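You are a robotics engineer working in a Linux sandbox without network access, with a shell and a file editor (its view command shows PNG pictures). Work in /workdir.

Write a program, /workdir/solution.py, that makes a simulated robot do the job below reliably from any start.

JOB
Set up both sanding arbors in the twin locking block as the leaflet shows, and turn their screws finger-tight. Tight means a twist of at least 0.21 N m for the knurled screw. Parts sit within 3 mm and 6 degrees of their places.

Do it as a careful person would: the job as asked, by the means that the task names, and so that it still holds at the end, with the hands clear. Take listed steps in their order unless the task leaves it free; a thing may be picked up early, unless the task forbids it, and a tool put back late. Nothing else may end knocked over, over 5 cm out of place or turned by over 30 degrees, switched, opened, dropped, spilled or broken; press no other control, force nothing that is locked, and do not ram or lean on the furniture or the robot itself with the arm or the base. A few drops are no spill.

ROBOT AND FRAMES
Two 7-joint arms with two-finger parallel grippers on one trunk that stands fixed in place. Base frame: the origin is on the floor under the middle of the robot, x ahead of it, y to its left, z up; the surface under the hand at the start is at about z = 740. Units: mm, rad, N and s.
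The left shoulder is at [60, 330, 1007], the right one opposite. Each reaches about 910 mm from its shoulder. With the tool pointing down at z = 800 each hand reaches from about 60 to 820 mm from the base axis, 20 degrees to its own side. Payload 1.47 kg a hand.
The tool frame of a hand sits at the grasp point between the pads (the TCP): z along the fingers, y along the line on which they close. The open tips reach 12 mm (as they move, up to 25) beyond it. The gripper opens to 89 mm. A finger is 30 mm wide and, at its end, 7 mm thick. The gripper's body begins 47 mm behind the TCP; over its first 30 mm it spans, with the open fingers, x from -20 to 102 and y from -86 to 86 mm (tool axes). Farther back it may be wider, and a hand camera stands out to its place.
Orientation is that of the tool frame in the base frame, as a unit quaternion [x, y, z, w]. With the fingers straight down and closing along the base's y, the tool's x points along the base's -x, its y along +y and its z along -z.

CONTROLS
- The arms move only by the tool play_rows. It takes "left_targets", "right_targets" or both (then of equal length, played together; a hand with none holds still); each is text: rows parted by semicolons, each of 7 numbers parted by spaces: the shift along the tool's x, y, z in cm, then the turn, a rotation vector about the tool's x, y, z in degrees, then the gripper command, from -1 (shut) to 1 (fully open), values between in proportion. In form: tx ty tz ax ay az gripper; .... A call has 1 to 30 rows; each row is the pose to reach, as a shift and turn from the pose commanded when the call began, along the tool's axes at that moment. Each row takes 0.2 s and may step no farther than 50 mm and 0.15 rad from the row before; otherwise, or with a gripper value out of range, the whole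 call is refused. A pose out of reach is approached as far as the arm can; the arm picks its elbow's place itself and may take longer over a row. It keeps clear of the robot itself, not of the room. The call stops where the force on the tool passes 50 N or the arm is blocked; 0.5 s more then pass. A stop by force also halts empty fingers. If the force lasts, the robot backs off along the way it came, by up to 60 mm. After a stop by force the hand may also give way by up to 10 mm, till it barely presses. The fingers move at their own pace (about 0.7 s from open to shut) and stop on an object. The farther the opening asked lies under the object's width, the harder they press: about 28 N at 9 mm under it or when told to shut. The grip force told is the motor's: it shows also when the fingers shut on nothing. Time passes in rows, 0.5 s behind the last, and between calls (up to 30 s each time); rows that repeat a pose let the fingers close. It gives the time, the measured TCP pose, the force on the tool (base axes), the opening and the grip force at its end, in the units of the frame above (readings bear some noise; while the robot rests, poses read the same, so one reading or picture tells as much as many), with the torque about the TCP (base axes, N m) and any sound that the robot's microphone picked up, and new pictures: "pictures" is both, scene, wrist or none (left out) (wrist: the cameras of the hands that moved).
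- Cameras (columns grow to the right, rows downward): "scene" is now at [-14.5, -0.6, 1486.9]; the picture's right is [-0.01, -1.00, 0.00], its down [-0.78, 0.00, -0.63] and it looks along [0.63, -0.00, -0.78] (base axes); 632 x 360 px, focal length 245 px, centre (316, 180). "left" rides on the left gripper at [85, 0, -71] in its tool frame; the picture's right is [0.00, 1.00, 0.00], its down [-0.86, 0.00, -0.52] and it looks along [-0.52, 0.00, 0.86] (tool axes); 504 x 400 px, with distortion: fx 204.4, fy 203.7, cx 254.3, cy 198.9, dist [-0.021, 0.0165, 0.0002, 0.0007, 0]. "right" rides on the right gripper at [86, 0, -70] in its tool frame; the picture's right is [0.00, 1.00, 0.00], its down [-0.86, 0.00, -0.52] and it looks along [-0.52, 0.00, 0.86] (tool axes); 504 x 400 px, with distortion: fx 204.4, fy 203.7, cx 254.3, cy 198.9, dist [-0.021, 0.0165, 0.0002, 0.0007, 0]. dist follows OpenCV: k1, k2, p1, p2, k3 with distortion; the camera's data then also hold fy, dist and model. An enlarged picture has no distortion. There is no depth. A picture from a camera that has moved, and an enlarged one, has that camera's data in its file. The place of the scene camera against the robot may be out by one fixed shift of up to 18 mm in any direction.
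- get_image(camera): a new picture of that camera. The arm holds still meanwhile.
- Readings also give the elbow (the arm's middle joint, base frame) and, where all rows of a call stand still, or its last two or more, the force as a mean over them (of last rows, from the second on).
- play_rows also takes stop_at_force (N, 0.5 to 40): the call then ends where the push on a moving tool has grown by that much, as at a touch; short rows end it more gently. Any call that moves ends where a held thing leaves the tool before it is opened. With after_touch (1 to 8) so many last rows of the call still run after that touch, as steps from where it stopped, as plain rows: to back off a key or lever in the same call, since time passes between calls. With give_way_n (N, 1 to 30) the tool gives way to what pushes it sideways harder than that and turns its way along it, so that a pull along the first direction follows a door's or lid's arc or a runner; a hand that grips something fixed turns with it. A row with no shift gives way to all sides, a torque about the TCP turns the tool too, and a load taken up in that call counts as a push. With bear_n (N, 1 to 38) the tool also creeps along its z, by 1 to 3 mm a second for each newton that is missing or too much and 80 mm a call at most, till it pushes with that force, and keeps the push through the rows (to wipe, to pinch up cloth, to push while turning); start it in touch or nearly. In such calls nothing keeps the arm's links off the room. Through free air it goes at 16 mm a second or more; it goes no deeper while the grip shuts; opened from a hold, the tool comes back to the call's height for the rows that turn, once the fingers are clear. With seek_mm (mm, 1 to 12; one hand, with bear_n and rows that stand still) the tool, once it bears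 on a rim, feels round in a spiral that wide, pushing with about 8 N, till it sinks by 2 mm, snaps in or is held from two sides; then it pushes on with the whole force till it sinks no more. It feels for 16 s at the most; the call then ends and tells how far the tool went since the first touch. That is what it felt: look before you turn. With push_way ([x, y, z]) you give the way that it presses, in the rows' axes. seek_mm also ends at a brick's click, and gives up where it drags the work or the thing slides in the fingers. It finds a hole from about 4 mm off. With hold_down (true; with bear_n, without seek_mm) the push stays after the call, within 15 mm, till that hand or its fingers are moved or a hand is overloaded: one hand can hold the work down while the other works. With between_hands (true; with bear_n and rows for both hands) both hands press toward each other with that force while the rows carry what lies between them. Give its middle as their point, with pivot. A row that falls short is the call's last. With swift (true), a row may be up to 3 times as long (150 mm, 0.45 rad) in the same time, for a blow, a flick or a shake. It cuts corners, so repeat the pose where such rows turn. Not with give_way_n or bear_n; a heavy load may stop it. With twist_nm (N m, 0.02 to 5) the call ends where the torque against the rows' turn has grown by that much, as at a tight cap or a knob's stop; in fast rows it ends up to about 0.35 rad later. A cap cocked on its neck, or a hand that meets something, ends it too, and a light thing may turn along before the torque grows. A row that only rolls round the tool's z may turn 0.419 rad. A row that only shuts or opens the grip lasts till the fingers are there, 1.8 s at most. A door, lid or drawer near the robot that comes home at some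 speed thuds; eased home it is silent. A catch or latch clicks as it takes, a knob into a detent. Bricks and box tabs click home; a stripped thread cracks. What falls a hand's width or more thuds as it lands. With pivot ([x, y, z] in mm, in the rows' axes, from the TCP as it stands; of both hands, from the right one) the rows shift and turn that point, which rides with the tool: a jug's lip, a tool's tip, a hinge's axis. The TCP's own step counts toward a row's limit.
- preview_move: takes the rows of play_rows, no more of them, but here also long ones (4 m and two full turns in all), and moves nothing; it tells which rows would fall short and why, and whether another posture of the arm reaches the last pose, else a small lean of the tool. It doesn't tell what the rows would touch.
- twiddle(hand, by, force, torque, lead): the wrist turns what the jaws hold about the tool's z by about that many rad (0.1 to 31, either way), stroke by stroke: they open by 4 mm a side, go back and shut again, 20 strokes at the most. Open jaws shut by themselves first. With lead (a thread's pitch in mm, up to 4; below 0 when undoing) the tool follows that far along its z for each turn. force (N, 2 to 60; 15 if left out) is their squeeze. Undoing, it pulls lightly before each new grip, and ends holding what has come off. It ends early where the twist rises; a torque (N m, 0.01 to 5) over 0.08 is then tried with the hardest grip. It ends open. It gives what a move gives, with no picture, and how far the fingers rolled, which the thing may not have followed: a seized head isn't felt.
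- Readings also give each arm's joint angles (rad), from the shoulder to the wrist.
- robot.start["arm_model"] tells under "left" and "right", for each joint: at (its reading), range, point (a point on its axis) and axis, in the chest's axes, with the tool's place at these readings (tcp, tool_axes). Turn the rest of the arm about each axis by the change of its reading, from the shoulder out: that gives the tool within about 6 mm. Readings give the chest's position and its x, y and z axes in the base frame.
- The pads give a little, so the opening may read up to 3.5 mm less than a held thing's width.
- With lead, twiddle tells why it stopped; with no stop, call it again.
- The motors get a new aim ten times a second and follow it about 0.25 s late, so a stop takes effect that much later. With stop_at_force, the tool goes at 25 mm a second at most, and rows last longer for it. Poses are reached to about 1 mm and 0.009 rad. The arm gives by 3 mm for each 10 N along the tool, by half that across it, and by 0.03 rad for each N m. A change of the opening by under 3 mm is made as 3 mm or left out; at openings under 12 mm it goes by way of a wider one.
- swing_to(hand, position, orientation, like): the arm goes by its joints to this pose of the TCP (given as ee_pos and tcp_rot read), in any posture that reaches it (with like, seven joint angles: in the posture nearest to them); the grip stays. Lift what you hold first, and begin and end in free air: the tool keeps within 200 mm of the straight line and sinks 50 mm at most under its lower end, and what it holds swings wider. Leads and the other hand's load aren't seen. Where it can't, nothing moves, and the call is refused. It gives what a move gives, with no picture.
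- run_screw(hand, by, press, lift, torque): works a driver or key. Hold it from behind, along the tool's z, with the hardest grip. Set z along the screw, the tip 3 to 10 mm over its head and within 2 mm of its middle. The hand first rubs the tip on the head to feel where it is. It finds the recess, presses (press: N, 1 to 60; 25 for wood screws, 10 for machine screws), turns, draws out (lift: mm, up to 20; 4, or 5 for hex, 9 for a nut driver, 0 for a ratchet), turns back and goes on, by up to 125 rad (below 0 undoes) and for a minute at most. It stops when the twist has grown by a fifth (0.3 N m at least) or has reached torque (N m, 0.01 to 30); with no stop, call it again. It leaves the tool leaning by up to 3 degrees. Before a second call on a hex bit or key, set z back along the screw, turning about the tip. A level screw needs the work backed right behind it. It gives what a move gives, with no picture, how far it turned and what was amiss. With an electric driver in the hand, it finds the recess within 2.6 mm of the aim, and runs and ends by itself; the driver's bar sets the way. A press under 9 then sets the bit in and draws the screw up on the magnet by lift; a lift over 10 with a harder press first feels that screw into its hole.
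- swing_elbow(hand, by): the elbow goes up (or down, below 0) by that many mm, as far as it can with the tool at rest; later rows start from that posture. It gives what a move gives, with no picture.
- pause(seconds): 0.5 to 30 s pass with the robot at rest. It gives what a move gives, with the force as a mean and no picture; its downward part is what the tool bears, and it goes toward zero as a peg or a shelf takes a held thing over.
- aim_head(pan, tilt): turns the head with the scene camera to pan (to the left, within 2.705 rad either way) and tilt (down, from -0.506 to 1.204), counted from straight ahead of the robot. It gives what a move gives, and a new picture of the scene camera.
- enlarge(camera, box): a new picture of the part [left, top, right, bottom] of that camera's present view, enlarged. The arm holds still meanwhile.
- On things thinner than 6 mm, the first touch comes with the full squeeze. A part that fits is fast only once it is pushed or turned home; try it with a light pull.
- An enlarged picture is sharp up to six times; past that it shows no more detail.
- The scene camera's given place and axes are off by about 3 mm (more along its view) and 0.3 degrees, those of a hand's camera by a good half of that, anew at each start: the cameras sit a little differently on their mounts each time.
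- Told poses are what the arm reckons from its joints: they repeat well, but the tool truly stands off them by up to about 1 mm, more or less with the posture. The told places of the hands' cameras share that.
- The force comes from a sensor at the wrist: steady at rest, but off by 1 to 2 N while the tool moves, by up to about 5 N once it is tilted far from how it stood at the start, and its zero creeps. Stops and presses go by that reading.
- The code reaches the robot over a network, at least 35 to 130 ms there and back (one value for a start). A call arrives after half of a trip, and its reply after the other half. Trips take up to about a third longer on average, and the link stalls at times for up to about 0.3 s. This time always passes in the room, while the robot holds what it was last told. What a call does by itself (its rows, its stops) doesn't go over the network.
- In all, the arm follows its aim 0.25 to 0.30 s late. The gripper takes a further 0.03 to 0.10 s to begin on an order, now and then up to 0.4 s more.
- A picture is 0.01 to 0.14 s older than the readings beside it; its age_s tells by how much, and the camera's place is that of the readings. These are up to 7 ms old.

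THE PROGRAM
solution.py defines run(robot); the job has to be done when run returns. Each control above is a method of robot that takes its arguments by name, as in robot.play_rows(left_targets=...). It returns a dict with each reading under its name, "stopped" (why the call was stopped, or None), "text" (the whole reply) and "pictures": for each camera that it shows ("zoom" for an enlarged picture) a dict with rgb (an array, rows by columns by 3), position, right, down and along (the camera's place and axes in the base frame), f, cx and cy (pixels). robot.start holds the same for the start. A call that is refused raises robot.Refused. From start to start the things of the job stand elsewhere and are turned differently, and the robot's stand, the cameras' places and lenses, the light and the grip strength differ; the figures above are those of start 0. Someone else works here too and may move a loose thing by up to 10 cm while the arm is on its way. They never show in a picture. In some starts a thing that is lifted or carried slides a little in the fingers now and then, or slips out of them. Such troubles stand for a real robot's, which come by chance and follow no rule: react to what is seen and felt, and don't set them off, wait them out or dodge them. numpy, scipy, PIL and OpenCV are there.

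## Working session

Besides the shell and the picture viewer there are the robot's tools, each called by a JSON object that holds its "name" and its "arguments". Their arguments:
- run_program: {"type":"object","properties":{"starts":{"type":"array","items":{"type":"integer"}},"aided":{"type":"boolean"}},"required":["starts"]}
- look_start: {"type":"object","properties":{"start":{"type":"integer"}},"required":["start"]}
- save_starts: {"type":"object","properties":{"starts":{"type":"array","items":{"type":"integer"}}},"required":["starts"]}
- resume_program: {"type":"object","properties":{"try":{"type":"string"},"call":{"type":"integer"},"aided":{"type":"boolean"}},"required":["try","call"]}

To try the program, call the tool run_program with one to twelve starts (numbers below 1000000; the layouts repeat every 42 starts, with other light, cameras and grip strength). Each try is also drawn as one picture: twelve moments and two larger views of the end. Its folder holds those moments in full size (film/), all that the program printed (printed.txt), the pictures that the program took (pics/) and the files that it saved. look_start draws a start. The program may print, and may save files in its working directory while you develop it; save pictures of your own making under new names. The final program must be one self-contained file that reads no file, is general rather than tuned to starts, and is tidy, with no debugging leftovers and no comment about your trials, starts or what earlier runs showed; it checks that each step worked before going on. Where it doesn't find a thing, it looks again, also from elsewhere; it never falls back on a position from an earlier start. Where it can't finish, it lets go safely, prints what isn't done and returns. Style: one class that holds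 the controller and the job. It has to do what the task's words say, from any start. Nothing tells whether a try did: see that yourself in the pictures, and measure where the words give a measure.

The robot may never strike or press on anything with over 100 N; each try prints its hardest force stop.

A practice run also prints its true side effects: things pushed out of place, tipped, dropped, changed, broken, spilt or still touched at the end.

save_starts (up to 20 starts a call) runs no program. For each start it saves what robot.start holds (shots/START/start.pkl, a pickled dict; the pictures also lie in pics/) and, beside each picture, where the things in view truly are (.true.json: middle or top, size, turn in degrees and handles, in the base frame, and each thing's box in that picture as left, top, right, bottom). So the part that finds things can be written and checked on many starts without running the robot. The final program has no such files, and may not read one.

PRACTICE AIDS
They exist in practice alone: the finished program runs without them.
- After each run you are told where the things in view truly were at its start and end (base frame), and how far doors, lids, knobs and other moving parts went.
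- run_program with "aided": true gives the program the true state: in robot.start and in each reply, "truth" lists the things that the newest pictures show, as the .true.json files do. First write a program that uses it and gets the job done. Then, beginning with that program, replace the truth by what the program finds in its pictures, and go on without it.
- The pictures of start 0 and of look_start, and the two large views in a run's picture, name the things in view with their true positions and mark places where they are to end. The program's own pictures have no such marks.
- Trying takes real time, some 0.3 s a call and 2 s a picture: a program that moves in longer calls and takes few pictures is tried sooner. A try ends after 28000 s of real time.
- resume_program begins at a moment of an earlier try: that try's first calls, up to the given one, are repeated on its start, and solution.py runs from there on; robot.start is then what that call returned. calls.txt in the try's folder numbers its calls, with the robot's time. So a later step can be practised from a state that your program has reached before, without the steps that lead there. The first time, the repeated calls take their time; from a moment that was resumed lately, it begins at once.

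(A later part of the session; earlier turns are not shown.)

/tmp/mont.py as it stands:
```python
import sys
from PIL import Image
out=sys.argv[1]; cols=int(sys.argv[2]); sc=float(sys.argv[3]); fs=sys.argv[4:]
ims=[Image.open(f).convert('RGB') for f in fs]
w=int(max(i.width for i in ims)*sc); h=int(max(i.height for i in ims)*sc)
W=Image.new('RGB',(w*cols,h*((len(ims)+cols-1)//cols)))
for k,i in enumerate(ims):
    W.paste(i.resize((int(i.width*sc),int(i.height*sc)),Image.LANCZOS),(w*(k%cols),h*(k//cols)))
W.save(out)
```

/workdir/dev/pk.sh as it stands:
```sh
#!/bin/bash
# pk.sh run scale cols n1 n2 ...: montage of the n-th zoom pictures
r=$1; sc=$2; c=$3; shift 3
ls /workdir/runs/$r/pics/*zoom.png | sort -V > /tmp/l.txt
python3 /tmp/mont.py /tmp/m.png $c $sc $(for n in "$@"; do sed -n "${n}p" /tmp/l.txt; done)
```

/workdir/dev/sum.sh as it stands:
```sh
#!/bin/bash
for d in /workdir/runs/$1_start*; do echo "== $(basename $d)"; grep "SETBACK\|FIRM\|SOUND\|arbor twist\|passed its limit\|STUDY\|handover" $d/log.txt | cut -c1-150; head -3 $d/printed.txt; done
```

{"name": "run_program", "arguments": {"starts": [84,85,87,88,89,90,91,92,94,95,96,113]}}

```text
start 84: the program ran to its end; ended at 1195 s after 582 calls; force stops 0; side effects: none; picture: runs/032_start84/film.png
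truly, at the start (base frame, mm): long arbor middle [568.0, 266.0, 835.0], turned -66.0 degrees; black distance ring middle [509.0, -66.0, 747.0], turned 103.0 degrees; guide bearing middle [426.0, 178.0, 746.0], turned 125.0 degrees; silver distance ring middle [481.0, -137.0, 744.0], turned 115.0 degrees; red sanding drum middle [441.0, -310.0, 750.0], turned 104.0 degrees; cup washer middle [549.0, 155.0, 745.0], turned 97.0 degrees; long arbor middle [651.0, 303.0, 835.0], turned -41.0 degrees; silver distance ring middle [467.0, 23.0, 744.0], turned 81.0 degrees; blue sanding drum middle [434.0, -206.0, 750.0], turned 88.0 degrees; silver distance ring middle [425.0, -71.0, 744.0], turned 105.0 degrees; green polishing drum middle [528.0, -260.0, 749.0], turned 85.0 degrees; cup washer middle [500.0, 94.0, 745.0], turned 95.0 degrees; knurled screw middle [644.0, -221.0, 764.0], turned 67.0 degrees; knurled screw middle [620.0, -277.0, 764.0], turned 67.0 degrees; arbor stand middle [610.0, 285.0, 780.0], turned -66.0 degrees; arbor leaflet middle [787.0, -17.0, 953.0], turned -90.0 degrees
truly, at the end (base frame, mm): long arbor middle [598.0, -82.0, 843.0], turned -92.0 degrees; black distance ring middle [598.0, 49.0, 877.0], turned 100.0 degrees; guide bearing middle [598.0, 48.0, 891.0], turned 115.0 degrees; silver distance ring middle [598.0, -83.0, 903.0], turned 99.0 degrees; red sanding drum middle [598.0, 49.0, 916.0], turned 114.0 degrees; cup washer middle [598.0, -82.0, 930.0], turned 146.0 degrees; long arbor middle [598.0, 48.0, 843.0], turned -92.0 degrees; silver distance ring middle [598.0, 49.0, 901.0], turned 80.0 degrees; blue sanding drum middle [598.0, -83.0, 889.0], turned 84.0 degrees; silver distance ring middle [598.0, -82.0, 874.0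], turned 87.0 degrees; green polishing drum middle [598.0, -82.0, 916.0], turned 83.0 degrees; cup washer middle [598.0, 48.0, 930.0], turned 74.0 degrees; knurled screw middle [598.0, -82.0, 934.0], turned -65.0 degrees; knurled screw middle [598.0, 48.0, 934.0], turned -12.0 degrees; brown mailer left inner wall middle [348.0, -524.0, 741.0], turned to 0.0 degrees (shut 90.0, open 0.0); left sprung finger middle [537.0, 620.0, 849.0], turned to -0.0 degrees (shut 0.0, open 16.0)
truly, parts that move: left sprung finger turns from 0 (shut) to 16 (open) degrees: -0 at the start, -0 to -0 on the way, -0 at the end; brown mailer left inner wall turns from 90 (shut) to 0 (open) degrees: 0 at the start, 0 to 0 on the way, 0 at the end; brown mailer left wall top turns from 90 (shut) to 0 (open) degrees: 0 at the start, 0 to 0 on the way, 0 at the end

start 85: the program ran to its end; ended at 1292 s after 658 calls; force stops 0; side effects: none; picture: runs/032_start85/film.png
truly, at the start (base frame, mm): long arbor middle [485.0, 242.0, 835.0], turned -85.0 degrees; black distance ring middle [483.0, -79.0, 747.0], turned 95.0 degrees; guide bearing middle [441.0, 145.0, 746.0], turned 95.0 degrees; silver distance ring middle [423.0, -97.0, 744.0], turned 82.0 degrees; red sanding drum middle [422.0, -283.0, 750.0], turned 98.0 degrees; cup washer middle [512.0, 71.0, 745.0], turned 98.0 degrees; long arbor middle [575.0, 250.0, 835.0], turned -60.0 degrees; silver distance ring middle [559.0, 155.0, 744.0], turned 117.0 degrees; blue sanding drum middle [434.0, -170.0, 750.0], turned 72.0 degrees; silver distance ring middle [410.0, -31.0, 744.0], turned 102.0 degrees; green polishing drum middle [518.0, -312.0, 749.0], turned 117.0 degrees; cup washer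 middle [488.0, -20.0, 745.0], turned 109.0 degrees; knurled screw middle [629.0, -205.0, 764.0], turned 66.0 degrees; knurled screw middle [605.0, -259.0, 764.0], turned 66.0 degrees; arbor stand middle [530.0, 246.0, 780.0], turned -85.0 degrees; screw stand middle [617.0, -232.0, 753.0], turned -114.0 degrees
truly, at the end (base frame, mm): long arbor middle [598.0, -83.0, 843.0], turned -92.0 degrees; black distance ring middle [598.0, 49.0, 877.0], turned 109.0 degrees; guide bearing middle [597.0, 49.0, 891.0], turned 45.0 degrees; silver distance ring middle [598.0, 49.0, 901.0], turned 79.0 degrees; red sanding drum middle [598.0, 49.0, 916.0], turned 110.0 degrees; cup washer middle [598.0, -83.0, 930.0], turned 2.0 degrees; long arbor middle [597.0, 49.0, 843.0], turned -92.0 degrees; silver distance ring middle [598.0, -83.0, 903.0], turned 153.0 degrees; blue sanding drum middle [598.0, -83.0, 889.0], turned 93.0 degrees; silver distance ring middle [598.0, -83.0, 874.0], turned 78.0 degrees; green polishing drum middle [598.0, -83.0, 916.0], turned 108.0 degrees; cup washer middle [598.0, 49.0, 930.0], turned 88.0 degrees; knurled screw middle [597.0, 49.0, 934.0], turned -12.0 degrees; knurled screw middle [598.0, -83.0, 934.0], turned -59.0 degrees; brown mailer left inner wall middle [348.0, -524.0, 741.0], turned to 0.0 degrees (shut 90.0, open 0.0); left sprung finger middle [537.0, 620.0, 849.0], turned to -0.0 degrees (shut 0.0, open 16.0)
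truly, parts that move: left sprung finger turns from 0 (shut) to 16 (open) degrees: -0 at the start, -0 to -0 on the way, -0 at the end; brown mailer left inner wall turns from 90 (shut) to 0 (open) degrees: 0 at the start, 0 to 0 on the way, 0 at the end; brown mailer left wall top turns from 90 (shut) to 0 (open) degrees: 0 at the start, 0 to 0 on the way, 0 at the end

start 87: the program ran to its end; ended at 1262 s after 594 calls; force stops 0; side effects: none; picture: runs/032_start87/film.png
truly, at the start (base frame, mm): long arbor middle [470.0, 241.0, 835.0], turned -91.0 degrees; black distance ring middle [500.0, -76.0, 747.0], turned 114.0 degrees; guide bearing middle [443.0, 109.0, 746.0], turned 103.0 degrees; silver distance ring middle [543.0, -190.0, 744.0], turned 95.0 degrees; red sanding drum middle [448.0, -292.0, 750.0], turned 88.0 degrees; cup washer middle [619.0, 155.0, 745.0], turned 110.0 degrees; long arbor middle [560.0, 239.0, 835.0], turned -66.0 degrees; silver distance ring middle [409.0, 30.0, 744.0], turned 105.0 degrees; blue sanding drum middle [424.0, -138.0, 750.0], turned 92.0 degrees; silver distance ring middle [402.0, -70.0, 744.0], turned 89.0 degrees; green polishing drum middle [541.0, -285.0, 749.0], turned 108.0 degrees; cup washer middle [498.0, 31.0, 745.0], turned 60.0 degrees; knurled screw middle [642.0, -198.0, 764.0], turned 79.0 degrees; knurled screw middle [630.0, -257.0, 764.0], turned 79.0 degrees; arbor stand middle [515.0, 240.0, 780.0], turned -91.0 degrees; screw stand middle [636.0, -227.0, 753.0], turned -101.0 degrees
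truly, at the end (base frame, mm): long arbor middle [598.0, -82.0, 843.0], turned -92.0 degrees; black distance ring middle [598.0, 49.0, 877.0], turned 121.0 degrees; guide bearing middle [598.0, 49.0, 891.0], turned 94.0 degrees; silver distance ring middle [598.0, -82.0, 903.0], turned 149.0 degrees; red sanding drum middle [598.0, 49.0, 916.0], turned 67.0 degrees; cup washer middle [598.0, -82.0, 930.0], turned 96.0 degrees; long arbor middle [598.0, 49.0, 843.0], turned -92.0 degrees; silver distance ring middle [598.0, 49.0, 901.0], turned 111.0 degrees; blue sanding drum middle [598.0, -82.0, 889.0], turned 71.0 degrees; silver distance ring middle [598.0, -82.0, 874.0], turned 117.0 degrees; green polishing drum middle [598.0, -82.0, 916.0], turned 103.0 degrees; cup washer middle [598.0, 49.0, 930.0], turned 31.0 degrees; knurled screw middle [598.0, -82.0, 934.0], turned -48.0 degrees; knurled screw middle [598.0, 49.0, 934.0], turned 0.0 degrees; brown mailer left inner wall middle [348.0, -524.0, 741.0], turned to 0.0 degrees (shut 90.0, open 0.0); left sprung finger middle [537.0, 620.0, 849.0], turned to -0.0 degrees (shut 0.0, open 16.0)
truly, parts that move: left sprung finger turns from 0 (shut) to 16 (open) degrees: -0 at the start, -0 to -0 on the way, -0 at the end; brown mailer left inner wall turns from 90 (shut) to 0 (open) degrees: 0 at the start, 0 to 0 on the way, 0 at the end

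start 88: the program ran to its end; ended at 1173 s after 594 calls; force stops 0; side effects: none; picture: runs/032_start88/film.png
truly, at the start (base frame, mm): long arbor middle [499.0, 244.0, 835.0], turned -78.0 degrees; black distance ring middle [491.0, -83.0, 747.0], turned 108.0 degrees; guide bearing middle [437.0, 145.0, 746.0], turned 87.0 degrees; silver distance ring middle [496.0, -158.0, 744.0], turned 68.0 degrees; red sanding drum middle [438.0, -320.0, 750.0], turned 59.0 degrees; cup washer middle [512.0, 106.0, 745.0], turned 57.0 degrees; long arbor middle [587.0, 263.0, 835.0], turned -53.0 degrees; silver distance ring middle [437.0, 37.0, 744.0], turned 62.0 degrees; blue sanding drum middle [424.0, -178.0, 750.0], turned 101.0 degrees; silver distance ring middle [418.0, -34.0, 744.0], turned 110.0 degrees; green polishing drum middle [571.0, -324.0, 749.0], turned 80.0 degrees; cup washer middle [498.0, -12.0, 745.0], turned 99.0 degrees; knurled screw middle [593.0, -189.0, 764.0], turned 90.0 degrees; knurled screw middle [593.0, -249.0, 764.0], turned 90.0 degrees; arbor stand middle [543.0, 254.0, 780.0], turned -78.0 degrees; screw stand middle [593.0, -219.0, 753.0], turned -90.0 degrees
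truly, at the end (base frame, mm): long arbor middle [598.0, -83.0, 843.0], turned -92.0 degrees; black distance ring middle [598.0, 49.0, 877.0], turned 107.0 degrees; guide bearing middle [598.0, 49.0, 891.0], turned 67.0 degrees; silver distance ring middle [598.0, -83.0, 874.0], turned 63.0 degrees; red sanding drum middle [598.0, 49.0, 916.0], turned 78.0 degrees; cup washer middle [598.0, 49.0, 930.0], turned 34.0 degrees; long arbor middle [598.0, 49.0, 843.0], turned -91.0 degrees; silver distance ring middle [598.0, 49.0, 901.0], turned 67.0 degrees; blue sanding drum middle [598.0, -83.0, 889.0], turned 67.0 degrees; silver distance ring middle [598.0, -83.0, 903.0], turned 84.0 degrees; green polishing drum middle [598.0, -83.0, 916.0], turned 116.0 degrees; cup washer middle [598.0, -83.0, 930.0], turned 69.0 degrees; knurled screw middle [598.0, -83.0, 934.0], turned -162.0 degrees; knurled screw middle [598.0, 49.0, 934.0], turned 36.0 degrees; brown mailer left inner wall middle [348.0, -524.0, 741.0], turned to 0.0 degrees (shut 90.0, open 0.0); left sprung finger middle [537.0, 620.0, 849.0], turned to -0.0 degrees (shut 0.0, open 16.0)
truly, parts that move: left sprung finger turns from 0 (shut) to 16 (open) degrees: -0 at the start, -0 to -0 on the way, -0 at the end; brown mailer left inner wall turns from 90 (shut) to 0 (open) degrees: 0 at the start, 0 to 0 on the way, 0 at the end; brown mailer left wall top turns from 90 (shut) to 0 (open) degrees: 0 at the start, 0 to 0 on the way, 0 at the end; brown mailer left lid wing turns from 90 (shut) to 0 (open) degrees: 0 at the start, 0 to 0 on the way, 0 at the end

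start 89: the program ran to its end; ended at 1453 s after 729 calls; force stops 0; side effects: none; picture: runs/032_start89/film.png
truly, at the start (base frame, mm): long arbor middle [441.0, 265.0, 835.0], turned -77.0 degrees; black distance ring middle [499.0, -58.0, 747.0], turned 68.0 degrees; guide bearing middle [521.0, 169.0, 746.0], turned 106.0 degrees; silver distance ring middle [438.0, -115.0, 744.0], turned 83.0 degrees; red sanding drum middle [433.0, -316.0, 750.0], turned 86.0 degrees; cup washer middle [510.0, 89.0, 745.0], turned 87.0 degrees; long arbor middle [528.0, 285.0, 835.0], turned -52.0 degrees; silver distance ring middle [425.0, 22.0, 744.0], turned 87.0 degrees; blue sanding drum middle [434.0, -190.0, 750.0], turned 91.0 degrees; silver distance ring middle [410.0, -57.0, 744.0], turned 76.0 degrees; green polishing drum middle [522.0, -217.0, 749.0], turned 120.0 degrees; cup washer middle [482.0, 0.0, 745.0], turned 81.0 degrees; knurled screw middle [631.0, -266.0, 764.0], turned 108.0 degrees; knurled screw middle [649.0, -323.0, 764.0], turned 108.0 degrees; arbor stand middle [484.0, 275.0, 780.0], turned -77.0 degrees; screw stand middle [640.0, -295.0, 753.0], turned -72.0 degrees
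truly, at the end (base frame, mm): long arbor middle [598.0, -83.0, 843.0], turned -92.0 degrees; black distance ring middle [598.0, 50.0, 877.0], turned 109.0 degrees; guide bearing middle [598.0, 50.0, 891.0], turned 24.0 degrees; silver distance ring middle [598.0, -83.0, 903.0], turned 60.0 degrees; red sanding drum middle [598.0, 49.0, 916.0], turned 100.0 degrees; cup washer middle [598.0, -83.0, 930.0], turned 82.0 degrees; long arbor middle [598.0, 50.0, 843.0], turned -92.0 degrees; silver distance ring middle [598.0, 49.0, 901.0], turned 89.0 degrees; blue sanding drum middle [598.0, -83.0, 889.0], turned 76.0 degrees; silver distance ring middle [598.0, -83.0, 874.0], turned 55.0 degrees; green polishing drum middle [598.0, -83.0, 916.0], turned 107.0 degrees; cup washer middle [598.0, 49.0, 930.0], turned 30.0 degrees; knurled screw middle [598.0, -83.0, 934.0], turned -23.0 degrees; knurled screw middle [598.0, 50.0, 934.0], turned 34.0 degrees; arbor stand middle [484.0, 275.0, 780.0], turned -77.0 degrees; brown mailer left inner wall middle [348.0, -524.0, 741.0], turned to 0.0 degrees (shut 90.0, open 0.0)
truly, parts that move: left sprung finger turns from 0 (shut) to 16 (open) degrees: -0 at the start, -0 to -0 on the way, -0 at the end; brown mailer left inner wall turns from 90 (shut) to 0 (open) degrees: 0 at the start, 0 to 0 on the way, 0 at the end; brown mailer left wall top turns from 90 (shut) to 0 (open) degrees: 0 at the start, 0 to 0 on the way, 0 at the end; brown mailer left lid wing turns from 90 (shut) to 0 (open) degrees: 0 at the start, 0 to 0 on the way, 0 at the end

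start 90: the program ran to its end; ended at 687 s after 393 calls; force stops 0; side effects: none; picture: runs/032_start90/film.png
truly, at the start (base frame, mm): long arbor middle [480.0, 250.0, 835.0], turned -63.0 degrees; black distance ring middle [489.0, -64.0, 747.0], turned 87.0 degrees; guide bearing middle [426.0, 148.0, 746.0], turned 85.0 degrees; silver distance ring middle [494.0, -136.0, 744.0], turned 75.0 degrees; red sanding drum middle [508.0, -342.0, 750.0], turned 89.0 degrees; cup washer middle [490.0, 78.0, 745.0], turned 117.0 degrees; long arbor middle [560.0, 290.0, 835.0], turned -38.0 degrees; silver distance ring middle [418.0, 36.0, 744.0], turned 107.0 degrees; blue sanding drum middle [432.0, -209.0, 750.0], turned 71.0 degrees; silver distance ring middle [428.0, -79.0, 744.0], turned 76.0 degrees; green polishing drum middle [527.0, -235.0, 749.0], turned 96.0 degrees; cup washer middle [509.0, -7.0, 745.0], turned 92.0 degrees; knurled screw middle [614.0, -211.0, 764.0], turned 94.0 degrees; knurled screw middle [618.0, -271.0, 764.0], turned 94.0 degrees; screw stand middle [616.0, -241.0, 753.0], turned -86.0 degrees; arbor stand middle [520.0, 270.0, 780.0], turned -63.0 degrees
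truly, at the end (base frame, mm): long arbor middle [598.0, -82.0, 843.0], turned -94.0 degrees; black distance ring middle [598.0, 49.0, 877.0], turned 81.0 degrees; guide bearing middle [598.0, 49.0, 891.0], turned 86.0 degrees; silver distance ring middle [601.0, -99.0, 917.0], turned -7.0 degrees; red sanding drum middle [598.0, 49.0, 916.0], turned 123.0 degrees; cup washer middle [490.0, 78.0, 745.0], turned 117.0 degrees; long arbor middle [598.0, 49.0, 843.0], turned -89.0 degrees; silver distance ring middle [598.0, 48.0, 901.0], turned 121.0 degrees; blue sanding drum middle [598.0, -82.0, 889.0], turned 71.0 degrees; silver distance ring middle [598.0, -82.0, 874.0], turned 58.0 degrees; green polishing drum middle [595.0, -71.0, 927.0], turned 65.0 degrees; cup washer middle [509.0, -7.0, 745.0], turned 92.0 degrees; knurled screw middle [614.0, -211.0, 764.0], turned 94.0 degrees; knurled screw middle [618.0, -271.0, 764.0], turned 94.0 degrees; brown mailer left inner wall middle [348.0, -524.0, 741.0], turned to 0.0 degrees (shut 90.0, open 0.0); left sprung finger middle [537.0, 620.0, 849.0], turned to -0.0 degrees (shut 0.0, open 16.0)
truly, parts that move: left sprung finger turns from 0 (shut) to 16 (open) degrees: -0 at the start, -0 to -0 on the way, -0 at the end; brown mailer left inner wall turns from 90 (shut) to 0 (open) degrees: 0 at the start, 0 to 0 on the way, 0 at the end; brown mailer left wall top turns from 90 (shut) to 0 (open) degrees: 0 at the start, 0 to 0 on the way, 0 at the end
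Stopped: the green drum is stuck on arbor B. Not done: green drum on B, washer on A, washer on B, screw on A, screw on B

start 91: the program ran to its end; ended at 1260 s after 631 calls; force stops 0; side effects: none; picture: runs/032_start91/film.png
truly, at the start (base frame, mm): long arbor middle [495.0, 251.0, 835.0], turned -63.0 degrees; black distance ring middle [499.0, -53.0, 747.0], turned 119.0 degrees; guide bearing middle [444.0, 127.0, 746.0], turned 66.0 degrees; silver distance ring middle [534.0, -203.0, 744.0], turned 103.0 degrees; red sanding drum middle [423.0, -319.0, 750.0], turned 97.0 degrees; cup washer middle [530.0, 159.0, 745.0], turned 102.0 degrees; long arbor middle [575.0, 292.0, 835.0], turned -38.0 degrees; silver distance ring middle [420.0, 15.0, 744.0], turned 80.0 degrees; blue sanding drum middle [448.0, -216.0, 750.0], turned 81.0 degrees; silver distance ring middle [476.0, -115.0, 744.0], turned 78.0 degrees; green polishing drum middle [521.0, -315.0, 749.0], turned 85.0 degrees; cup washer middle [486.0, 23.0, 745.0], turned 89.0 degrees; knurled screw middle [613.0, -228.0, 764.0], turned 107.0 degrees; knurled screw middle [631.0, -285.0, 764.0], turned 107.0 degrees; arbor stand middle [535.0, 272.0, 780.0], turned -63.0 degrees; screw stand middle [622.0, -256.0, 753.0], turned -73.0 degrees
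truly, at the end (base frame, mm): long arbor middle [598.0, -83.0, 843.0], turned -92.0 degrees; black distance ring middle [598.0, 49.0, 877.0], turned 138.0 degrees; guide bearing middle [598.0, 49.0, 891.0], turned 48.0 degrees; silver distance ring middle [598.0, -83.0, 903.0], turned 97.0 degrees; red sanding drum middle [598.0, 49.0, 916.0], turned 109.0 degrees; cup washer middle [598.0, -83.0, 930.0], turned -9.0 degrees; long arbor middle [598.0, 49.0, 843.0], turned -92.0 degrees; silver distance ring middle [598.0, 49.0, 901.0], turned 83.0 degrees; blue sanding drum middle [598.0, -83.0, 889.0], turned 76.0 degrees; silver distance ring middle [598.0, -83.0, 874.0], turned 67.0 degrees; green polishing drum middle [598.0, -83.0, 916.0], turned 89.0 degrees; cup washer middle [598.0, 49.0, 930.0], turned 74.0 degrees; knurled screw middle [598.0, -83.0, 934.0], turned -27.0 degrees; knurled screw middle [598.0, 49.0, 934.0], turned 32.0 degrees; brown mailer left inner wall middle [348.0, -524.0, 741.0], turned to 0.0 degrees (shut 90.0, open 0.0); left sprung finger middle [537.0, 620.0, 849.0], turned to -0.0 degrees (shut 0.0, open 16.0)
truly, parts that move: left sprung finger turns from 0 (shut) to 16 (open) degrees: -0 at the start, -0 to -0 on the way, -0 at the end; brown mailer left inner wall turns from 90 (shut) to 0 (open) degrees: 0 at the start, 0 to 0 on the way, 0 at the end; brown mailer left wall top turns from 90 (shut) to 0 (open) degrees: 0 at the start, 0 to 0 on the way, 0 at the end

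start 92: the program ran to its end; ended at 1180 s after 591 calls; force stops 0; side effects: none; picture: runs/032_start92/film.png
truly, at the start (base frame, mm): long arbor middle [511.0, 310.0, 835.0], turned -110.0 degrees; black distance ring middle [498.0, -58.0, 747.0], turned 78.0 degrees; guide bearing middle [441.0, 130.0, 746.0], turned 114.0 degrees; silver distance ring middle [506.0, -120.0, 744.0], turned 94.0 degrees; red sanding drum middle [423.0, -299.0, 750.0], turned 100.0 degrees; cup washer middle [554.0, 156.0, 745.0], turned 94.0 degrees; long arbor middle [596.0, 278.0, 835.0], turned -85.0 degrees; silver distance ring middle [437.0, 49.0, 744.0], turned 93.0 degrees; blue sanding drum middle [431.0, -168.0, 750.0], turned 119.0 degrees; silver distance ring middle [417.0, -22.0, 744.0], turned 93.0 degrees; green polishing drum middle [546.0, -215.0, 749.0], turned 99.0 degrees; cup washer middle [508.0, 10.0, 745.0], turned 124.0 degrees; knurled screw middle [642.0, -198.0, 764.0], turned 76.0 degrees; knurled screw middle [628.0, -256.0, 764.0], turned 76.0 degrees; arbor stand middle [554.0, 294.0, 780.0], turned -110.0 degrees; screw stand middle [635.0, -227.0, 753.0], turned -104.0 degrees
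truly, at the end (base frame, mm): long arbor middle [598.0, -82.0, 843.0], turned -92.0 degrees; black distance ring middle [598.0, 48.0, 877.0], turned 86.0 degrees; guide bearing middle [598.0, 48.0, 891.0], turned 114.0 degrees; silver distance ring middle [598.0, -82.0, 903.0], turned 71.0 degrees; red sanding drum middle [598.0, 48.0, 916.0], turned 101.0 degrees; cup washer middle [598.0, 48.0, 930.0], turned -1.0 degrees; long arbor middle [598.0, 48.0, 843.0], turned -93.0 degrees; silver distance ring middle [598.0, 48.0, 901.0], turned 92.0 degrees; blue sanding drum middle [598.0, -83.0, 889.0], turned 108.0 degrees; silver distance ring middle [598.0, -82.0, 874.0], turned 69.0 degrees; green polishing drum middle [598.0, -83.0, 916.0], turned 93.0 degrees; cup washer middle [598.0, -82.0, 930.0], turned 90.0 degrees; knurled screw middle [598.0, -82.0, 934.0], turned -60.0 degrees; knurled screw middle [598.0, 48.0, 934.0], turned -10.0 degrees; brown mailer left inner wall middle [348.0, -524.0, 741.0], turned to 0.0 degrees (shut 90.0, open 0.0); left sprung finger middle [537.0, 620.0, 849.0], turned to -0.0 degrees (shut 0.0, open 16.0)
truly, parts that move: left sprung finger turns from 0 (shut) to 16 (open) degrees: -0 at the start, -0 to -0 on the way, -0 at the end; brown mailer left inner wall turns from 90 (shut) to 0 (open) degrees: 0 at the start, 0 to 0 on the way, 0 at the end; brown mailer left wall top turns from 90 (shut) to 0 (open) degrees: 0 at the start, 0 to 0 on the way, 0 at the end

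start 94: the program ran to its end; ended at 1289 s after 647 calls; force stops 0; side effects: none; picture: runs/032_start94/film.png
truly, at the start (base frame, mm): long arbor middle [565.0, 288.0, 835.0], turned -85.0 degrees; black distance ring middle [493.0, -75.0, 747.0], turned 73.0 degrees; guide bearing middle [443.0, 107.0, 746.0], turned 66.0 degrees; silver distance ring middle [499.0, -134.0, 744.0], turned 94.0 degrees; red sanding drum middle [443.0, -295.0, 750.0], turned 79.0 degrees; cup washer middle [547.0, 165.0, 745.0], turned 103.0 degrees; long arbor middle [655.0, 297.0, 835.0], turned -60.0 degrees; silver distance ring middle [435.0, 13.0, 744.0], turned 86.0 degrees; blue sanding drum middle [420.0, -192.0, 750.0], turned 99.0 degrees; silver distance ring middle [412.0, -101.0, 744.0], turned 79.0 degrees; green polishing drum middle [527.0, -222.0, 749.0], turned 78.0 degrees; cup washer middle [508.0, 29.0, 745.0], turned 122.0 degrees; knurled screw middle [636.0, -253.0, 764.0], turned 74.0 degrees; knurled screw middle [619.0, -311.0, 764.0], turned 74.0 degrees; arbor stand middle [610.0, 293.0, 780.0], turned -85.0 degrees; scrap tray middle [518.0, 473.0, 755.0], turned -90.0 degrees
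truly, at the end (base frame, mm): long arbor middle [598.0, -83.0, 843.0], turned -92.0 degrees; black distance ring middle [598.0, 50.0, 877.0], turned 72.0 degrees; guide bearing middle [598.0, 50.0, 891.0], turned 75.0 degrees; silver distance ring middle [598.0, -84.0, 903.0], turned 79.0 degrees; red sanding drum middle [598.0, 50.0, 916.0], turned 90.0 degrees; cup washer middle [598.0, 50.0, 930.0], turned 30.0 degrees; long arbor middle [598.0, 50.0, 843.0], turned -92.0 degrees; silver distance ring middle [598.0, 50.0, 901.0], turned 86.0 degrees; blue sanding drum middle [598.0, -84.0, 889.0], turned 89.0 degrees; silver distance ring middle [598.0, -83.0, 874.0], turned 60.0 degrees; green polishing drum middle [598.0, -83.0, 916.0], turned 43.0 degrees; cup washer middle [598.0, -84.0, 930.0], turned 112.0 degrees; knurled screw middle [598.0, -83.0, 934.0], turned -54.0 degrees; knurled screw middle [598.0, 50.0, 934.0], turned -12.0 degrees; brown mailer left inner wall middle [348.0, -524.0, 741.0], turned to 0.0 degrees (shut 90.0, open 0.0); left sprung finger middle [537.0, 620.0, 849.0], turned to -0.0 degrees (shut 0.0, open 16.0)
truly, parts that move: left sprung finger turns from 0 (shut) to 16 (open) degrees: -0 at the start, -0 to -0 on the way, -0 at the end; brown mailer left inner wall turns from 90 (shut) to 0 (open) degrees: 0 at the start, 0 to 0 on the way, 0 at the end; brown mailer left wall top turns from 90 (shut) to 0 (open) degrees: 0 at the start, 0 to 0 on the way, 0 at the end; brown mailer left lid wing turns from 90 (shut) to 0 (open) degrees: 0 at the start, 0 to 0 on the way, 0 at the end

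start 95: the program ran to its end; ended at 1262 s after 610 calls; force stops 0; side effects: none; picture: runs/032_start95/film.png
truly, at the start (base frame, mm): long arbor middle [487.0, 287.0, 835.0], turned -128.0 degrees; black distance ring middle [502.0, -42.0, 747.0], turned 95.0 degrees; guide bearing middle [449.0, 120.0, 746.0], turned 86.0 degrees; silver distance ring middle [500.0, -148.0, 744.0], turned 75.0 degrees; red sanding drum middle [428.0, -317.0, 750.0], turned 75.0 degrees; cup washer middle [510.0, 84.0, 745.0], turned 99.0 degrees; long arbor middle [558.0, 232.0, 835.0], turned -103.0 degrees; silver distance ring middle [432.0, 43.0, 744.0], turned 75.0 degrees; blue sanding drum middle [412.0, -170.0, 750.0], turned 92.0 degrees; silver distance ring middle [418.0, -51.0, 744.0], turned 90.0 degrees; green polishing drum middle [544.0, -302.0, 749.0], turned 112.0 degrees; cup washer middle [509.0, 18.0, 745.0], turned 76.0 degrees; knurled screw middle [640.0, -198.0, 764.0], turned 125.0 degrees; knurled screw middle [674.0, -247.0, 764.0], turned 125.0 degrees; arbor stand middle [523.0, 259.0, 780.0], turned -128.0 degrees; screw stand middle [657.0, -222.0, 753.0], turned -55.0 degrees
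truly, at the end (base frame, mm): long arbor middle [598.0, -83.0, 843.0], turned -92.0 degrees; black distance ring middle [598.0, 49.0, 877.0], turned 113.0 degrees; guide bearing middle [598.0, 49.0, 891.0], turned 93.0 degrees; silver distance ring middle [598.0, -83.0, 903.0], turned 63.0 degrees; red sanding drum middle [598.0, 49.0, 916.0], turned 87.0 degrees; cup washer middle [598.0, 49.0, 930.0], turned 85.0 degrees; long arbor middle [598.0, 49.0, 843.0], turned -92.0 degrees; silver distance ring middle [598.0, 48.0, 901.0], turned 73.0 degrees; blue sanding drum middle [598.0, -83.0, 889.0], turned 80.0 degrees; silver distance ring middle [598.0, -83.0, 874.0], turned 68.0 degrees; green polishing drum middle [598.0, -83.0, 917.0], turned 127.0 degrees; cup washer middle [597.0, -82.0, 930.0], turned 41.0 degrees; knurled screw middle [598.0, 49.0, 934.0], turned 45.0 degrees; knurled screw middle [598.0, -83.0, 934.0], turned -74.0 degrees; brown mailer left inner wall middle [348.0, -524.0, 741.0], turned to 0.0 degrees (shut 90.0, open 0.0); left sprung finger middle [537.0, 620.0, 849.0], turned to -0.0 degrees (shut 0.0, open 16.0)
truly, parts that move: left sprung finger turns from 0 (shut) to 16 (open) degrees: -0 at the start, -0 to -0 on the way, -0 at the end; brown mailer left inner wall turns from 90 (shut) to 0 (open) degrees: 0 at the start, 0 to 0 on the way, 0 at the end; brown mailer left wall top turns from 90 (shut) to 0 (open) degrees: 0 at the start, 0 to 0 on the way, 0 at the end

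start 96: the program ran to its end; ended at 1207 s after 597 calls; force stops 0; side effects: none; picture: runs/032_start96/film.png
truly, at the start (base frame, mm): long arbor middle [501.0, 264.0, 835.0], turned -77.0 degrees; black distance ring middle [497.0, -42.0, 747.0], turned 106.0 degrees; guide bearing middle [476.0, 166.0, 746.0], turned 111.0 degrees; silver distance ring middle [437.0, -102.0, 744.0], turned 78.0 degrees; red sanding drum middle [416.0, -296.0, 750.0], turned 97.0 degrees; cup washer middle [512.0, 91.0, 745.0], turned 70.0 degrees; long arbor middle [588.0, 284.0, 835.0], turned -52.0 degrees; silver distance ring middle [416.0, 63.0, 744.0], turned 78.0 degrees; blue sanding drum middle [428.0, -172.0, 750.0], turned 80.0 degrees; silver distance ring middle [439.0, -28.0, 744.0], turned 89.0 degrees; green polishing drum middle [560.0, -229.0, 749.0], turned 116.0 degrees; cup washer middle [514.0, 20.0, 745.0], turned 87.0 degrees; knurled screw middle [671.0, -286.0, 764.0], turned 127.0 degrees; knurled screw middle [707.0, -334.0, 764.0], turned 127.0 degrees; arbor stand middle [545.0, 274.0, 780.0], turned -77.0 degrees; arbor leaflet middle [787.0, -17.0, 953.0], turned -90.0 degrees
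truly, at the end (base frame, mm): long arbor middle [598.0, -82.0, 843.0], turned -92.0 degrees; black distance ring middle [598.0, 49.0, 877.0], turned 123.0 degrees; guide bearing middle [598.0, 49.0, 891.0], turned 50.0 degrees; silver distance ring middle [598.0, -82.0, 874.0], turned 137.0 degrees; red sanding drum middle [598.0, 49.0, 916.0], turned 97.0 degrees; cup washer middle [598.0, 49.0, 930.0], turned 66.0 degrees; long arbor middle [598.0, 49.0, 843.0], turned -92.0 degrees; silver distance ring middle [598.0, 49.0, 901.0], turned 76.0 degrees; blue sanding drum middle [598.0, -82.0, 889.0], turned 28.0 degrees; silver distance ring middle [598.0, -82.0, 903.0], turned 65.0 degrees; green polishing drum middle [598.0, -82.0, 916.0], turned 114.0 degrees; cup washer middle [598.0, -82.0, 930.0], turned 62.0 degrees; knurled screw middle [598.0, -82.0, 934.0], turned 59.0 degrees; knurled screw middle [598.0, 49.0, 934.0], turned 49.0 degrees; brown mailer left inner wall middle [348.0, -524.0, 741.0], turned to 0.0 degrees (shut 90.0, open 0.0); left sprung finger middle [537.0, 620.0, 849.0], turned to -0.0 degrees (shut 0.0, open 16.0)
truly, parts that move: left sprung finger turns from 0 (shut) to 16 (open) degrees: -0 at the start, -0 to -0 on the way, -0 at the end; brown mailer left inner wall turns from 90 (shut) to 0 (open) degrees: 0 at the start, 0 to 0 on the way, 0 at the end; brown mailer left wall top turns from 90 (shut) to 0 (open) degrees: 0 at the start, 0 to 0 on the way, 0 at the end; brown mailer left lid wing turns from 90 (shut) to 0 (open) degrees: 0 at the start, 0 to 0 on the way, 0 at the end

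start 113: the program ran to its end; ended at 226 s after 134 calls; force stops 0; side effects: none; picture: runs/032_start113/film.png
truly, at the start (base frame, mm): long arbor middle [553.0, 269.0, 835.0], turned -63.0 degrees; black distance ring middle [517.0, -60.0, 747.0], turned 91.0 degrees; guide bearing middle [452.0, 159.0, 746.0], turned 88.0 degrees; silver distance ring middle [494.0, -113.0, 744.0], turned 94.0 degrees; red sanding drum middle [447.0, -303.0, 750.0], turned 80.0 degrees; cup washer middle [643.0, 157.0, 745.0], turned 100.0 degrees; long arbor middle [633.0, 311.0, 835.0], turned -38.0 degrees; silver distance ring middle [418.0, 14.0, 744.0], turned 98.0 degrees; blue sanding drum middle [448.0, -212.0, 750.0], turned 83.0 degrees; silver distance ring middle [415.0, -72.0, 744.0], turned 85.0 degrees; green polishing drum middle [537.0, -314.0, 749.0], turned 72.0 degrees; cup washer middle [494.0, 54.0, 745.0], turned 99.0 degrees; knurled screw middle [623.0, -270.0, 764.0], turned 81.0 degrees; knurled screw middle [614.0, -329.0, 764.0], turned 81.0 degrees; arbor stand middle [593.0, 290.0, 780.0], turned -63.0 degrees
truly, at the end (base frame, mm): long arbor middle [577.0, 112.0, 826.0], turned -69.0 degrees; black distance ring middle [517.0, -60.0, 747.0], turned 91.0 degrees; guide bearing middle [452.0, 159.0, 746.0], turned 88.0 degrees; silver distance ring middle [494.0, -113.0, 744.0], turned 94.0 degrees; red sanding drum middle [447.0, -303.0, 750.0], turned 80.0 degrees; cup washer middle [643.0, 157.0, 745.0], turned 100.0 degrees; long arbor middle [598.0, -82.0, 843.0], turned -89.0 degrees; silver distance ring middle [418.0, 14.0, 744.0], turned 98.0 degrees; blue sanding drum middle [448.0, -212.0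, 750.0], turned 83.0 degrees; silver distance ring middle [415.0, -72.0, 744.0], turned 85.0 degrees; green polishing drum middle [537.0, -314.0, 749.0], turned 72.0 degrees; cup washer middle [494.0, 54.0, 745.0], turned 99.0 degrees; knurled screw middle [623.0, -270.0, 764.0], turned 81.0 degrees; knurled screw middle [614.0, -329.0, 764.0], turned 81.0 degrees; brown mailer left inner wall middle [348.0, -524.0, 741.0], turned to 0.0 degrees (shut 90.0, open 0.0); left sprung finger middle [537.0, 620.0, 849.0], turned to -0.0 degrees (shut 0.0, open 16.0)
truly, parts that move: left sprung finger turns from 0 (shut) to 16 (open) degrees: -0 at the start, -0 to -0 on the way, -0 at the end; brown mailer left inner wall turns from 90 (shut) to 0 (open) degrees: 0 at the start, 0 to 0 on the way, 0 at the end; brown mailer left wall top turns from 90 (shut) to 0 (open) degrees: 0 at the start, 0 to 0 on the way, 0 at the end
Stopped: no arbor is to be seen. Not done: arbor on A, black ring on A, bearing on A, silver ring on B, blue drum on B, silver ring on A, red drum on A, silver ring on B, green drum on B, washer on A, washer on B, screw on A, screw on B
```

```bash
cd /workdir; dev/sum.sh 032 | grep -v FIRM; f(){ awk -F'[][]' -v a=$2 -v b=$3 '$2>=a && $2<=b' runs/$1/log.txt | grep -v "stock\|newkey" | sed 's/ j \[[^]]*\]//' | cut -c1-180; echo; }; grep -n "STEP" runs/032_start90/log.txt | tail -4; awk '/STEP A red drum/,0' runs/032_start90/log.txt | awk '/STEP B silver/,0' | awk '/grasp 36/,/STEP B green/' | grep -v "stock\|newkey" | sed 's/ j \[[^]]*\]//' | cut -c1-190
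```

```text
== 032_start113
[104] SOUND heard: thud
[104] SETBACK Slipped('it slipped out of the fingers')
Stopped: no arbor is to be seen. Not done: arbor on A, black ring on A, bearing on A, silver ring on B, blue drum on B, silver ring on A, red drum on A, silver ring on B, green drum on B, washer on A, washer on B, screw on A, screw on B
== 032_start84
== 032_start85
[134] SETBACK Setback('the arbor hangs too low in the fingers to pass over the block')
[641] SETBACK Missing('the washer is no longer there')
[673] SOUND heard: thud
[684] SETBACK Astray('the washer is not on the spindle')
== 032_start87
== 032_start88
== 032_start89
[651] SOUND heard: thud
[658] SETBACK Astray('the washer is not on the spindle')
[717] handover miss [ 0.4  -0.72 -0.76]
[799] SETBACK Astray('the washer is not on the spindle')
[835] SOUND heard: thud
[847] SETBACK Astray('the washer is not on the spindle')
== 032_start90
[304] SETBACK Setback('the silver ring is no longer there')
Stopped: the green drum is stuck on arbor B. Not done: green drum on B, washer on A, washer on B, screw on A, screw on B
== 032_start91
[260] SETBACK Missing('the bearing is no longer there')
[611] SETBACK Astray('the washer is not on the spindle')
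== 032_start92
[427] SETBACK Missing('the red drum is no longer there')
== 032_start94
[240] SETBACK Astray('the black ring is not on the spindle')
[373] SETBACK Setback('the silver ring is no longer there')
[663] SETBACK Astray('the washer is not on the spindle')
== 032_start95
[561] SOUND heard: thud
[572] SETBACK Astray('the green drum is not on the spindle')
== 032_start96
388:[411] === STEP A silver ring
428:[455] === STEP A red drum
468:[498] === STEP B silver ring
534:[590] === STEP B green drum
[515] grasp 36 35.6 28.2
[515]   . r [494.1, -136.3, 766.2] yaw 7 F [-0.6, -0.8, -0.6] Tz 0.02 w 35.6 27.7   
[515]   . pic 59 right
[515] locate [ 492.65 -136.38  749.6 ] -> (array([ 492.59, -136.9 ,  750.14]), array([-0., -0.,  1.]), 0.9956433934470018) [0.89, 0.8, 0.73]
[515] held silver ring expected [ 1.4  0.  16.2] seen [ 1.52 -0.5  15.65] tilt -0.23 1.0
[519]   . r [494.1, -135.5, 995.6] yaw 7 F [-0.4, -0.6, -1.3] Tz 0.01 w 35.6 27.7   
[521]   . r [598.3, -83.1, 993.9] yaw 5 F [-0.5, -0.6, -1.0] Tz 0.01 w 35.6 27.6   
[522]   . r [597.7, -83.4, 981.5] yaw 5 F [-0.6, -0.6, -0.8] Tz 0.01 w 35.6 27.3   
[522]   . r [597.4, -83.2, 981.0] yaw 5 F [-0.4, -0.5, -1.0] Tz 0.01 w 35.6 28.0   
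[522]   . pic 60 right
[522] locate [596.01 -83.7  965.31] -> (array([596.01, -83.7 , 965.29]), array([0., 0., 1.]), 0.9271622688199083) [0.81, 0.76, 0.67]
[522] held silver ring expected [ 1.52 -0.5  15.65] seen [ 1.52 -0.51 15.67] tilt 0.06 0.93
[522] moved in hand [ 0.   -0.01  0.02] 0.29
[524]   . r [599.2, -81.8, 962.7] yaw 4 F [-0.4, -0.6, -1.0] Tz 0.01 w 35.6 28.3   
[526]   . r [599.5, -82.5, 948.4] yaw 4 F [-0.5, -1.0, -0.6] Tz 0.01 w 35.1 27.7 {'stop_at_force': 7} stopped in row 7 (right hand): the force on the tool changed by as much as was asked; th
[526] left 23.7
[544]   . r [600.7, -81.7, 948.3] yaw 4 F [-3.9, -1.2, 6.9] Tz -0.02 w 35.1 27.3 {'bear_n': 7, 'push_way': [-0.0041, 0.0039, 1.0], 'seek_mm': 3}  
[544] left after seek 23.6
[560]   . r [599.6, -82.2, 948.1] yaw 4 F [-1.3, 1.7, 5.4] Tz -0.01 w 35.1 27.7 {'bear_n': 7, 'push_way': [-0.002, 0.0032, 1.0], 'seek_mm': 3}  
[560] left after seek 23.4
[562]   . r [599.8, -83.2, 948.0] yaw -11 F [-2.2, -0.4, 5.9] Tz 0.19 w 34.8 28.2   
[563]   . r [599.7, -83.3, 948.1] yaw -10 F [0.2, 0.8, -0.3] Tz 0.0 w 34.8 28.0 {'stop_at_force': 8} stopped in row 5 (right hand): the force on the tool changed by as much as was asked; the
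[563] left after twist 23.4
[565]   . r [599.6, -84.5, 948.2] yaw -18 F [-0.6, 1.9, 1.2] Tz 0.03 w 34.8 27.6   
[566]   . r [599.4, -84.6, 948.2] yaw -18 F [-0.5, 1.5, 0.1] Tz 0.03 w 34.8 28.1 {'stop_at_force': 8} stopped in row 6 (right hand): the force on the tool changed by as much as was asked; th
[566] left after twist 23.5
[568]   . r [598.3, -85.9, 948.3] yaw -33 F [0.8, 0.8, -1.0] Tz 0.0 w 34.8 27.9   
[569]   . r [599.2, -84.6, 948.1] yaw -33 F [-0.1, 1.3, -0.1] Tz 0.01 w 34.8 28.3 {'stop_at_force': 8} stopped in row 5 (right hand): the force on the tool changed by as much as was asked; t
[569] left after twist 23.4
[571]   . r [598.3, -85.7, 948.3] yaw -41 F [0.4, 1.2, -0.4] Tz 0.0 w 34.8 27.8   
[572]   . r [598.9, -85.0, 947.8] yaw -41 F [0.0, 1.2, -0.2] Tz 0.01 w 34.8 28.1 {'stop_at_force': 8} stopped in row 6 (right hand): the force on the tool changed by as much as was asked; th
[572] left after twist 23.1
[574]   . r [597.8, -85.8, 946.9] yaw -41 F [-0.5, -0.8, -0.7] Tz 0.02 w 48.1 0.1   
[575]   . r [597.7, -85.5, 980.4] yaw -41 F [-0.5, -0.6, -0.6] Tz 0.0 w 48.1 0.1   
[576]   . r [597.5, -86.0, 1010.3] yaw -41 F [-0.5, -0.6, -0.5] Tz 0.01 w 27.3 0.1   
[579]   . r [597.0, -82.1, 1009.9] yaw 5 F [-0.4, -0.7, -0.6] Tz 0.01 w 27.3 0.1   
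[580]   . r [597.4, -82.1, 978.4] yaw 5 F [-0.3, -0.7, -0.9] Tz 0.02 w 27.3 0.1   
[580]   . r [597.3, -82.2, 979.4] yaw 5 F [-0.3, -0.9, -0.6] Tz 0.02 w 27.3 0.0   
[583]   . r [597.1, -81.7, 958.9] yaw 4 F [-0.3, -0.6, 0.2] Tz 0.01 w 27.3 0.7 {'stop_at_force': 5} stopped in row 9 (right hand): the force on the tool changed by as much as was asked; the 
[583] touch silver ring 26.39 [-0.3, -0.6, 0.2]
[584]   . r [597.3, -81.3, 958.3] yaw 4 F [-3.8, -1.4, 11.1] Tz -0.02 w 27.6 2.3 {'bear_n': 12, 'push_way': [0.0021, -0.0019, 1.0]}  
[584] pressed 12 25.79
[586]   . r [597.7, -82.5, 943.3] yaw 5 F [-0.1, -1.7, 1.5] Tz 0.01 w 36.4 1.2 {'bear_n': 24, 'push_way': [0.0035, -0.0019, 1.0]}  
[586] pressed 24 10.79
[588]   . r [599.8, -86.1, 930.4] yaw 4 F [-1.0, -6.1, 10.1] Tz 0.07 w 30.4 9.7 {'bear_n': 36, 'push_way': [0.006, 0.0003, 1.0]}  
[588] pressed 36 -2.11
[589]   . r [597.6, -83.0, 973.1] yaw 5 F [-0.3, -0.9, -0.8] Tz 0.0 w 26.8 0.1   
[590]   . r [599.3, -86.5, 980.7] yaw 4 F [-0.4, -0.7, -0.7] Tz 0.0 w 26.8 0.1   
[590] === STEP B green drum
```

```bash
cd /workdir; awk '/STEP A arbor/,0' runs/032_start113/log.txt | awk '/grasp 22/,/STEP A/' | grep -v "stock\|newkey" | sed 's/ j \[[^]]*\]//' | cut -c1-190 | head -30
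```

```text
(no output)
```

```bash
cd /workdir; awk -F'[][]' '$2>=85 && $2<=112' runs/032_start113/log.txt | grep -v "stock\|newkey" | sed 's/ j \[[^]]*\]//' | cut -c1-190; grep "spindle right B\|moved in hand" runs/032_start90/log.txt | head; grep "\] left" runs/032_start90/log.txt | tr '\n' ';' | cut -c1-400; dev/pk.sh 032_start90 1.0 2 60 63 64 65
```

```text
[85]   . l [527.1, 263.9, 971.1] yaw 8 F [-0.2, -0.1, 0.3] Tz 0.0 w 59.9 0.0   
[85]   . pic 14 left
[85] locate [552. 268. 921.] -> (array([554.67, 269.15, 920.56]), array([-0., -0.,  1.]), 0.8854166666666666) [0.9, 0.89, 0.88]
[85] flats (27.211999804027442, 5.7121797684114854, array([554.67, 269.15, 920.56]))
[85] carry plan (19.6, 132.9882541705675, 12.0)
[85] carry 132.99 12.0 -26.99
[92]   . l [554.8, 268.2, 966.1] yaw 133 F [-0.1, 0.2, -0.2] Tz 0.0 w 50.0 0.0   
[92]   . l [554.5, 269.5, 965.8] yaw 133 F [0.0, 0.2, 0.0] Tz 0.0 w 50.0 0.0   
[97]   . l [554.5, 268.8, 894.6] yaw 133 F [0.0, 0.2, -0.1] Tz 0.0 w 50.0 0.1 {'stop_at_force': 7}  
[98]   . l [554.4, 268.7, 894.9] yaw 133 F [-0.2, -0.3, -0.1] Tz 0.01 w 21.6 27.7   
[98] grasp 22 21.6 27.7
[101]   . l [554.2, 269.6, 1009.6] yaw 133 F [-0.1, 0.0, -6.4] Tz 0.0 w 21.6 28.0   
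[102]   . l [554.4, 269.3, 1009.8] yaw 133 F [-0.1, -0.1, -6.3] Tz 0.0 w 21.6 27.9   
[102]   . pic 15 left
[102] locate_over [-1.4   1.26 26.16] 0.92 0.78
[102] arbor in hand [-1.4   1.26 26.16]
[104]   . l [582.4, 48.5, 1010.2] yaw 116 F [-0.1, 0.7, 0.0] Tz 0.0 w 0.0 19.5  stopped in row 8 (left hand): the held thing left the tool; the commanded pose is now the measured one thud
[104] SOUND heard: thud
[104] SETBACK Slipped('it slipped out of the fingers')
[109]   . l [518.2, 183.1, 1100.3] yaw 2 F [-0.2, 0.4, 0.0] Tz 0.01 w 88.8 0.1   
[109]   . l [518.3, 182.8, 1100.3] yaw 2 F [-0.1, 0.2, -0.1] Tz 0.0 w 88.8 0.2   
[109]   . pic 17 left
[112]   . r [517.5, -215.8, 1101.0] yaw -6 F [0.0, 0.2, -0.1] Tz -0.01 w 88.8 0.0   
[213] moved in hand [-0.82  0.02  1.1 ] 0.41
[266] moved in hand [ 0.01 -0.01 -0.03] -0.29
[299] spindle right B [597.65 -82.31 929.  ]
[331] moved in hand [ 0.03  0.02 -0.03] -0.04
[375] moved in hand [-0.02  0.02  0.03] 0.25
[441] moved in hand [ 0.06 -0.01 -0.04] 0.25
[485] moved in hand [ 0.   -0.01  0.02] 0.13
[522] moved in hand [ 0.   -0.01  0.02] 0.29
[615] moved in hand [-0.05  0.01  0.07] -0.17
[2]   . newkey text clock: 2.5 left_ee_pos: [359.4, 400.6, 1080.1] left_tcp_rot: [-0.285, 0.959, 0.0;[218] left -0.59;[270] left 24.5;[274] left after twist 0.6;[336] left 0.6;[378] left 48.0;[398] left after seek 0.0;[445] left 0.6;[489] left 0.6;[526] left 23.7;[544] left after seek 23.6;[560] left after seek 23.4;[563] left after twist 23.4;[566] left after twist 23.5;[569] left after twist 23.
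```

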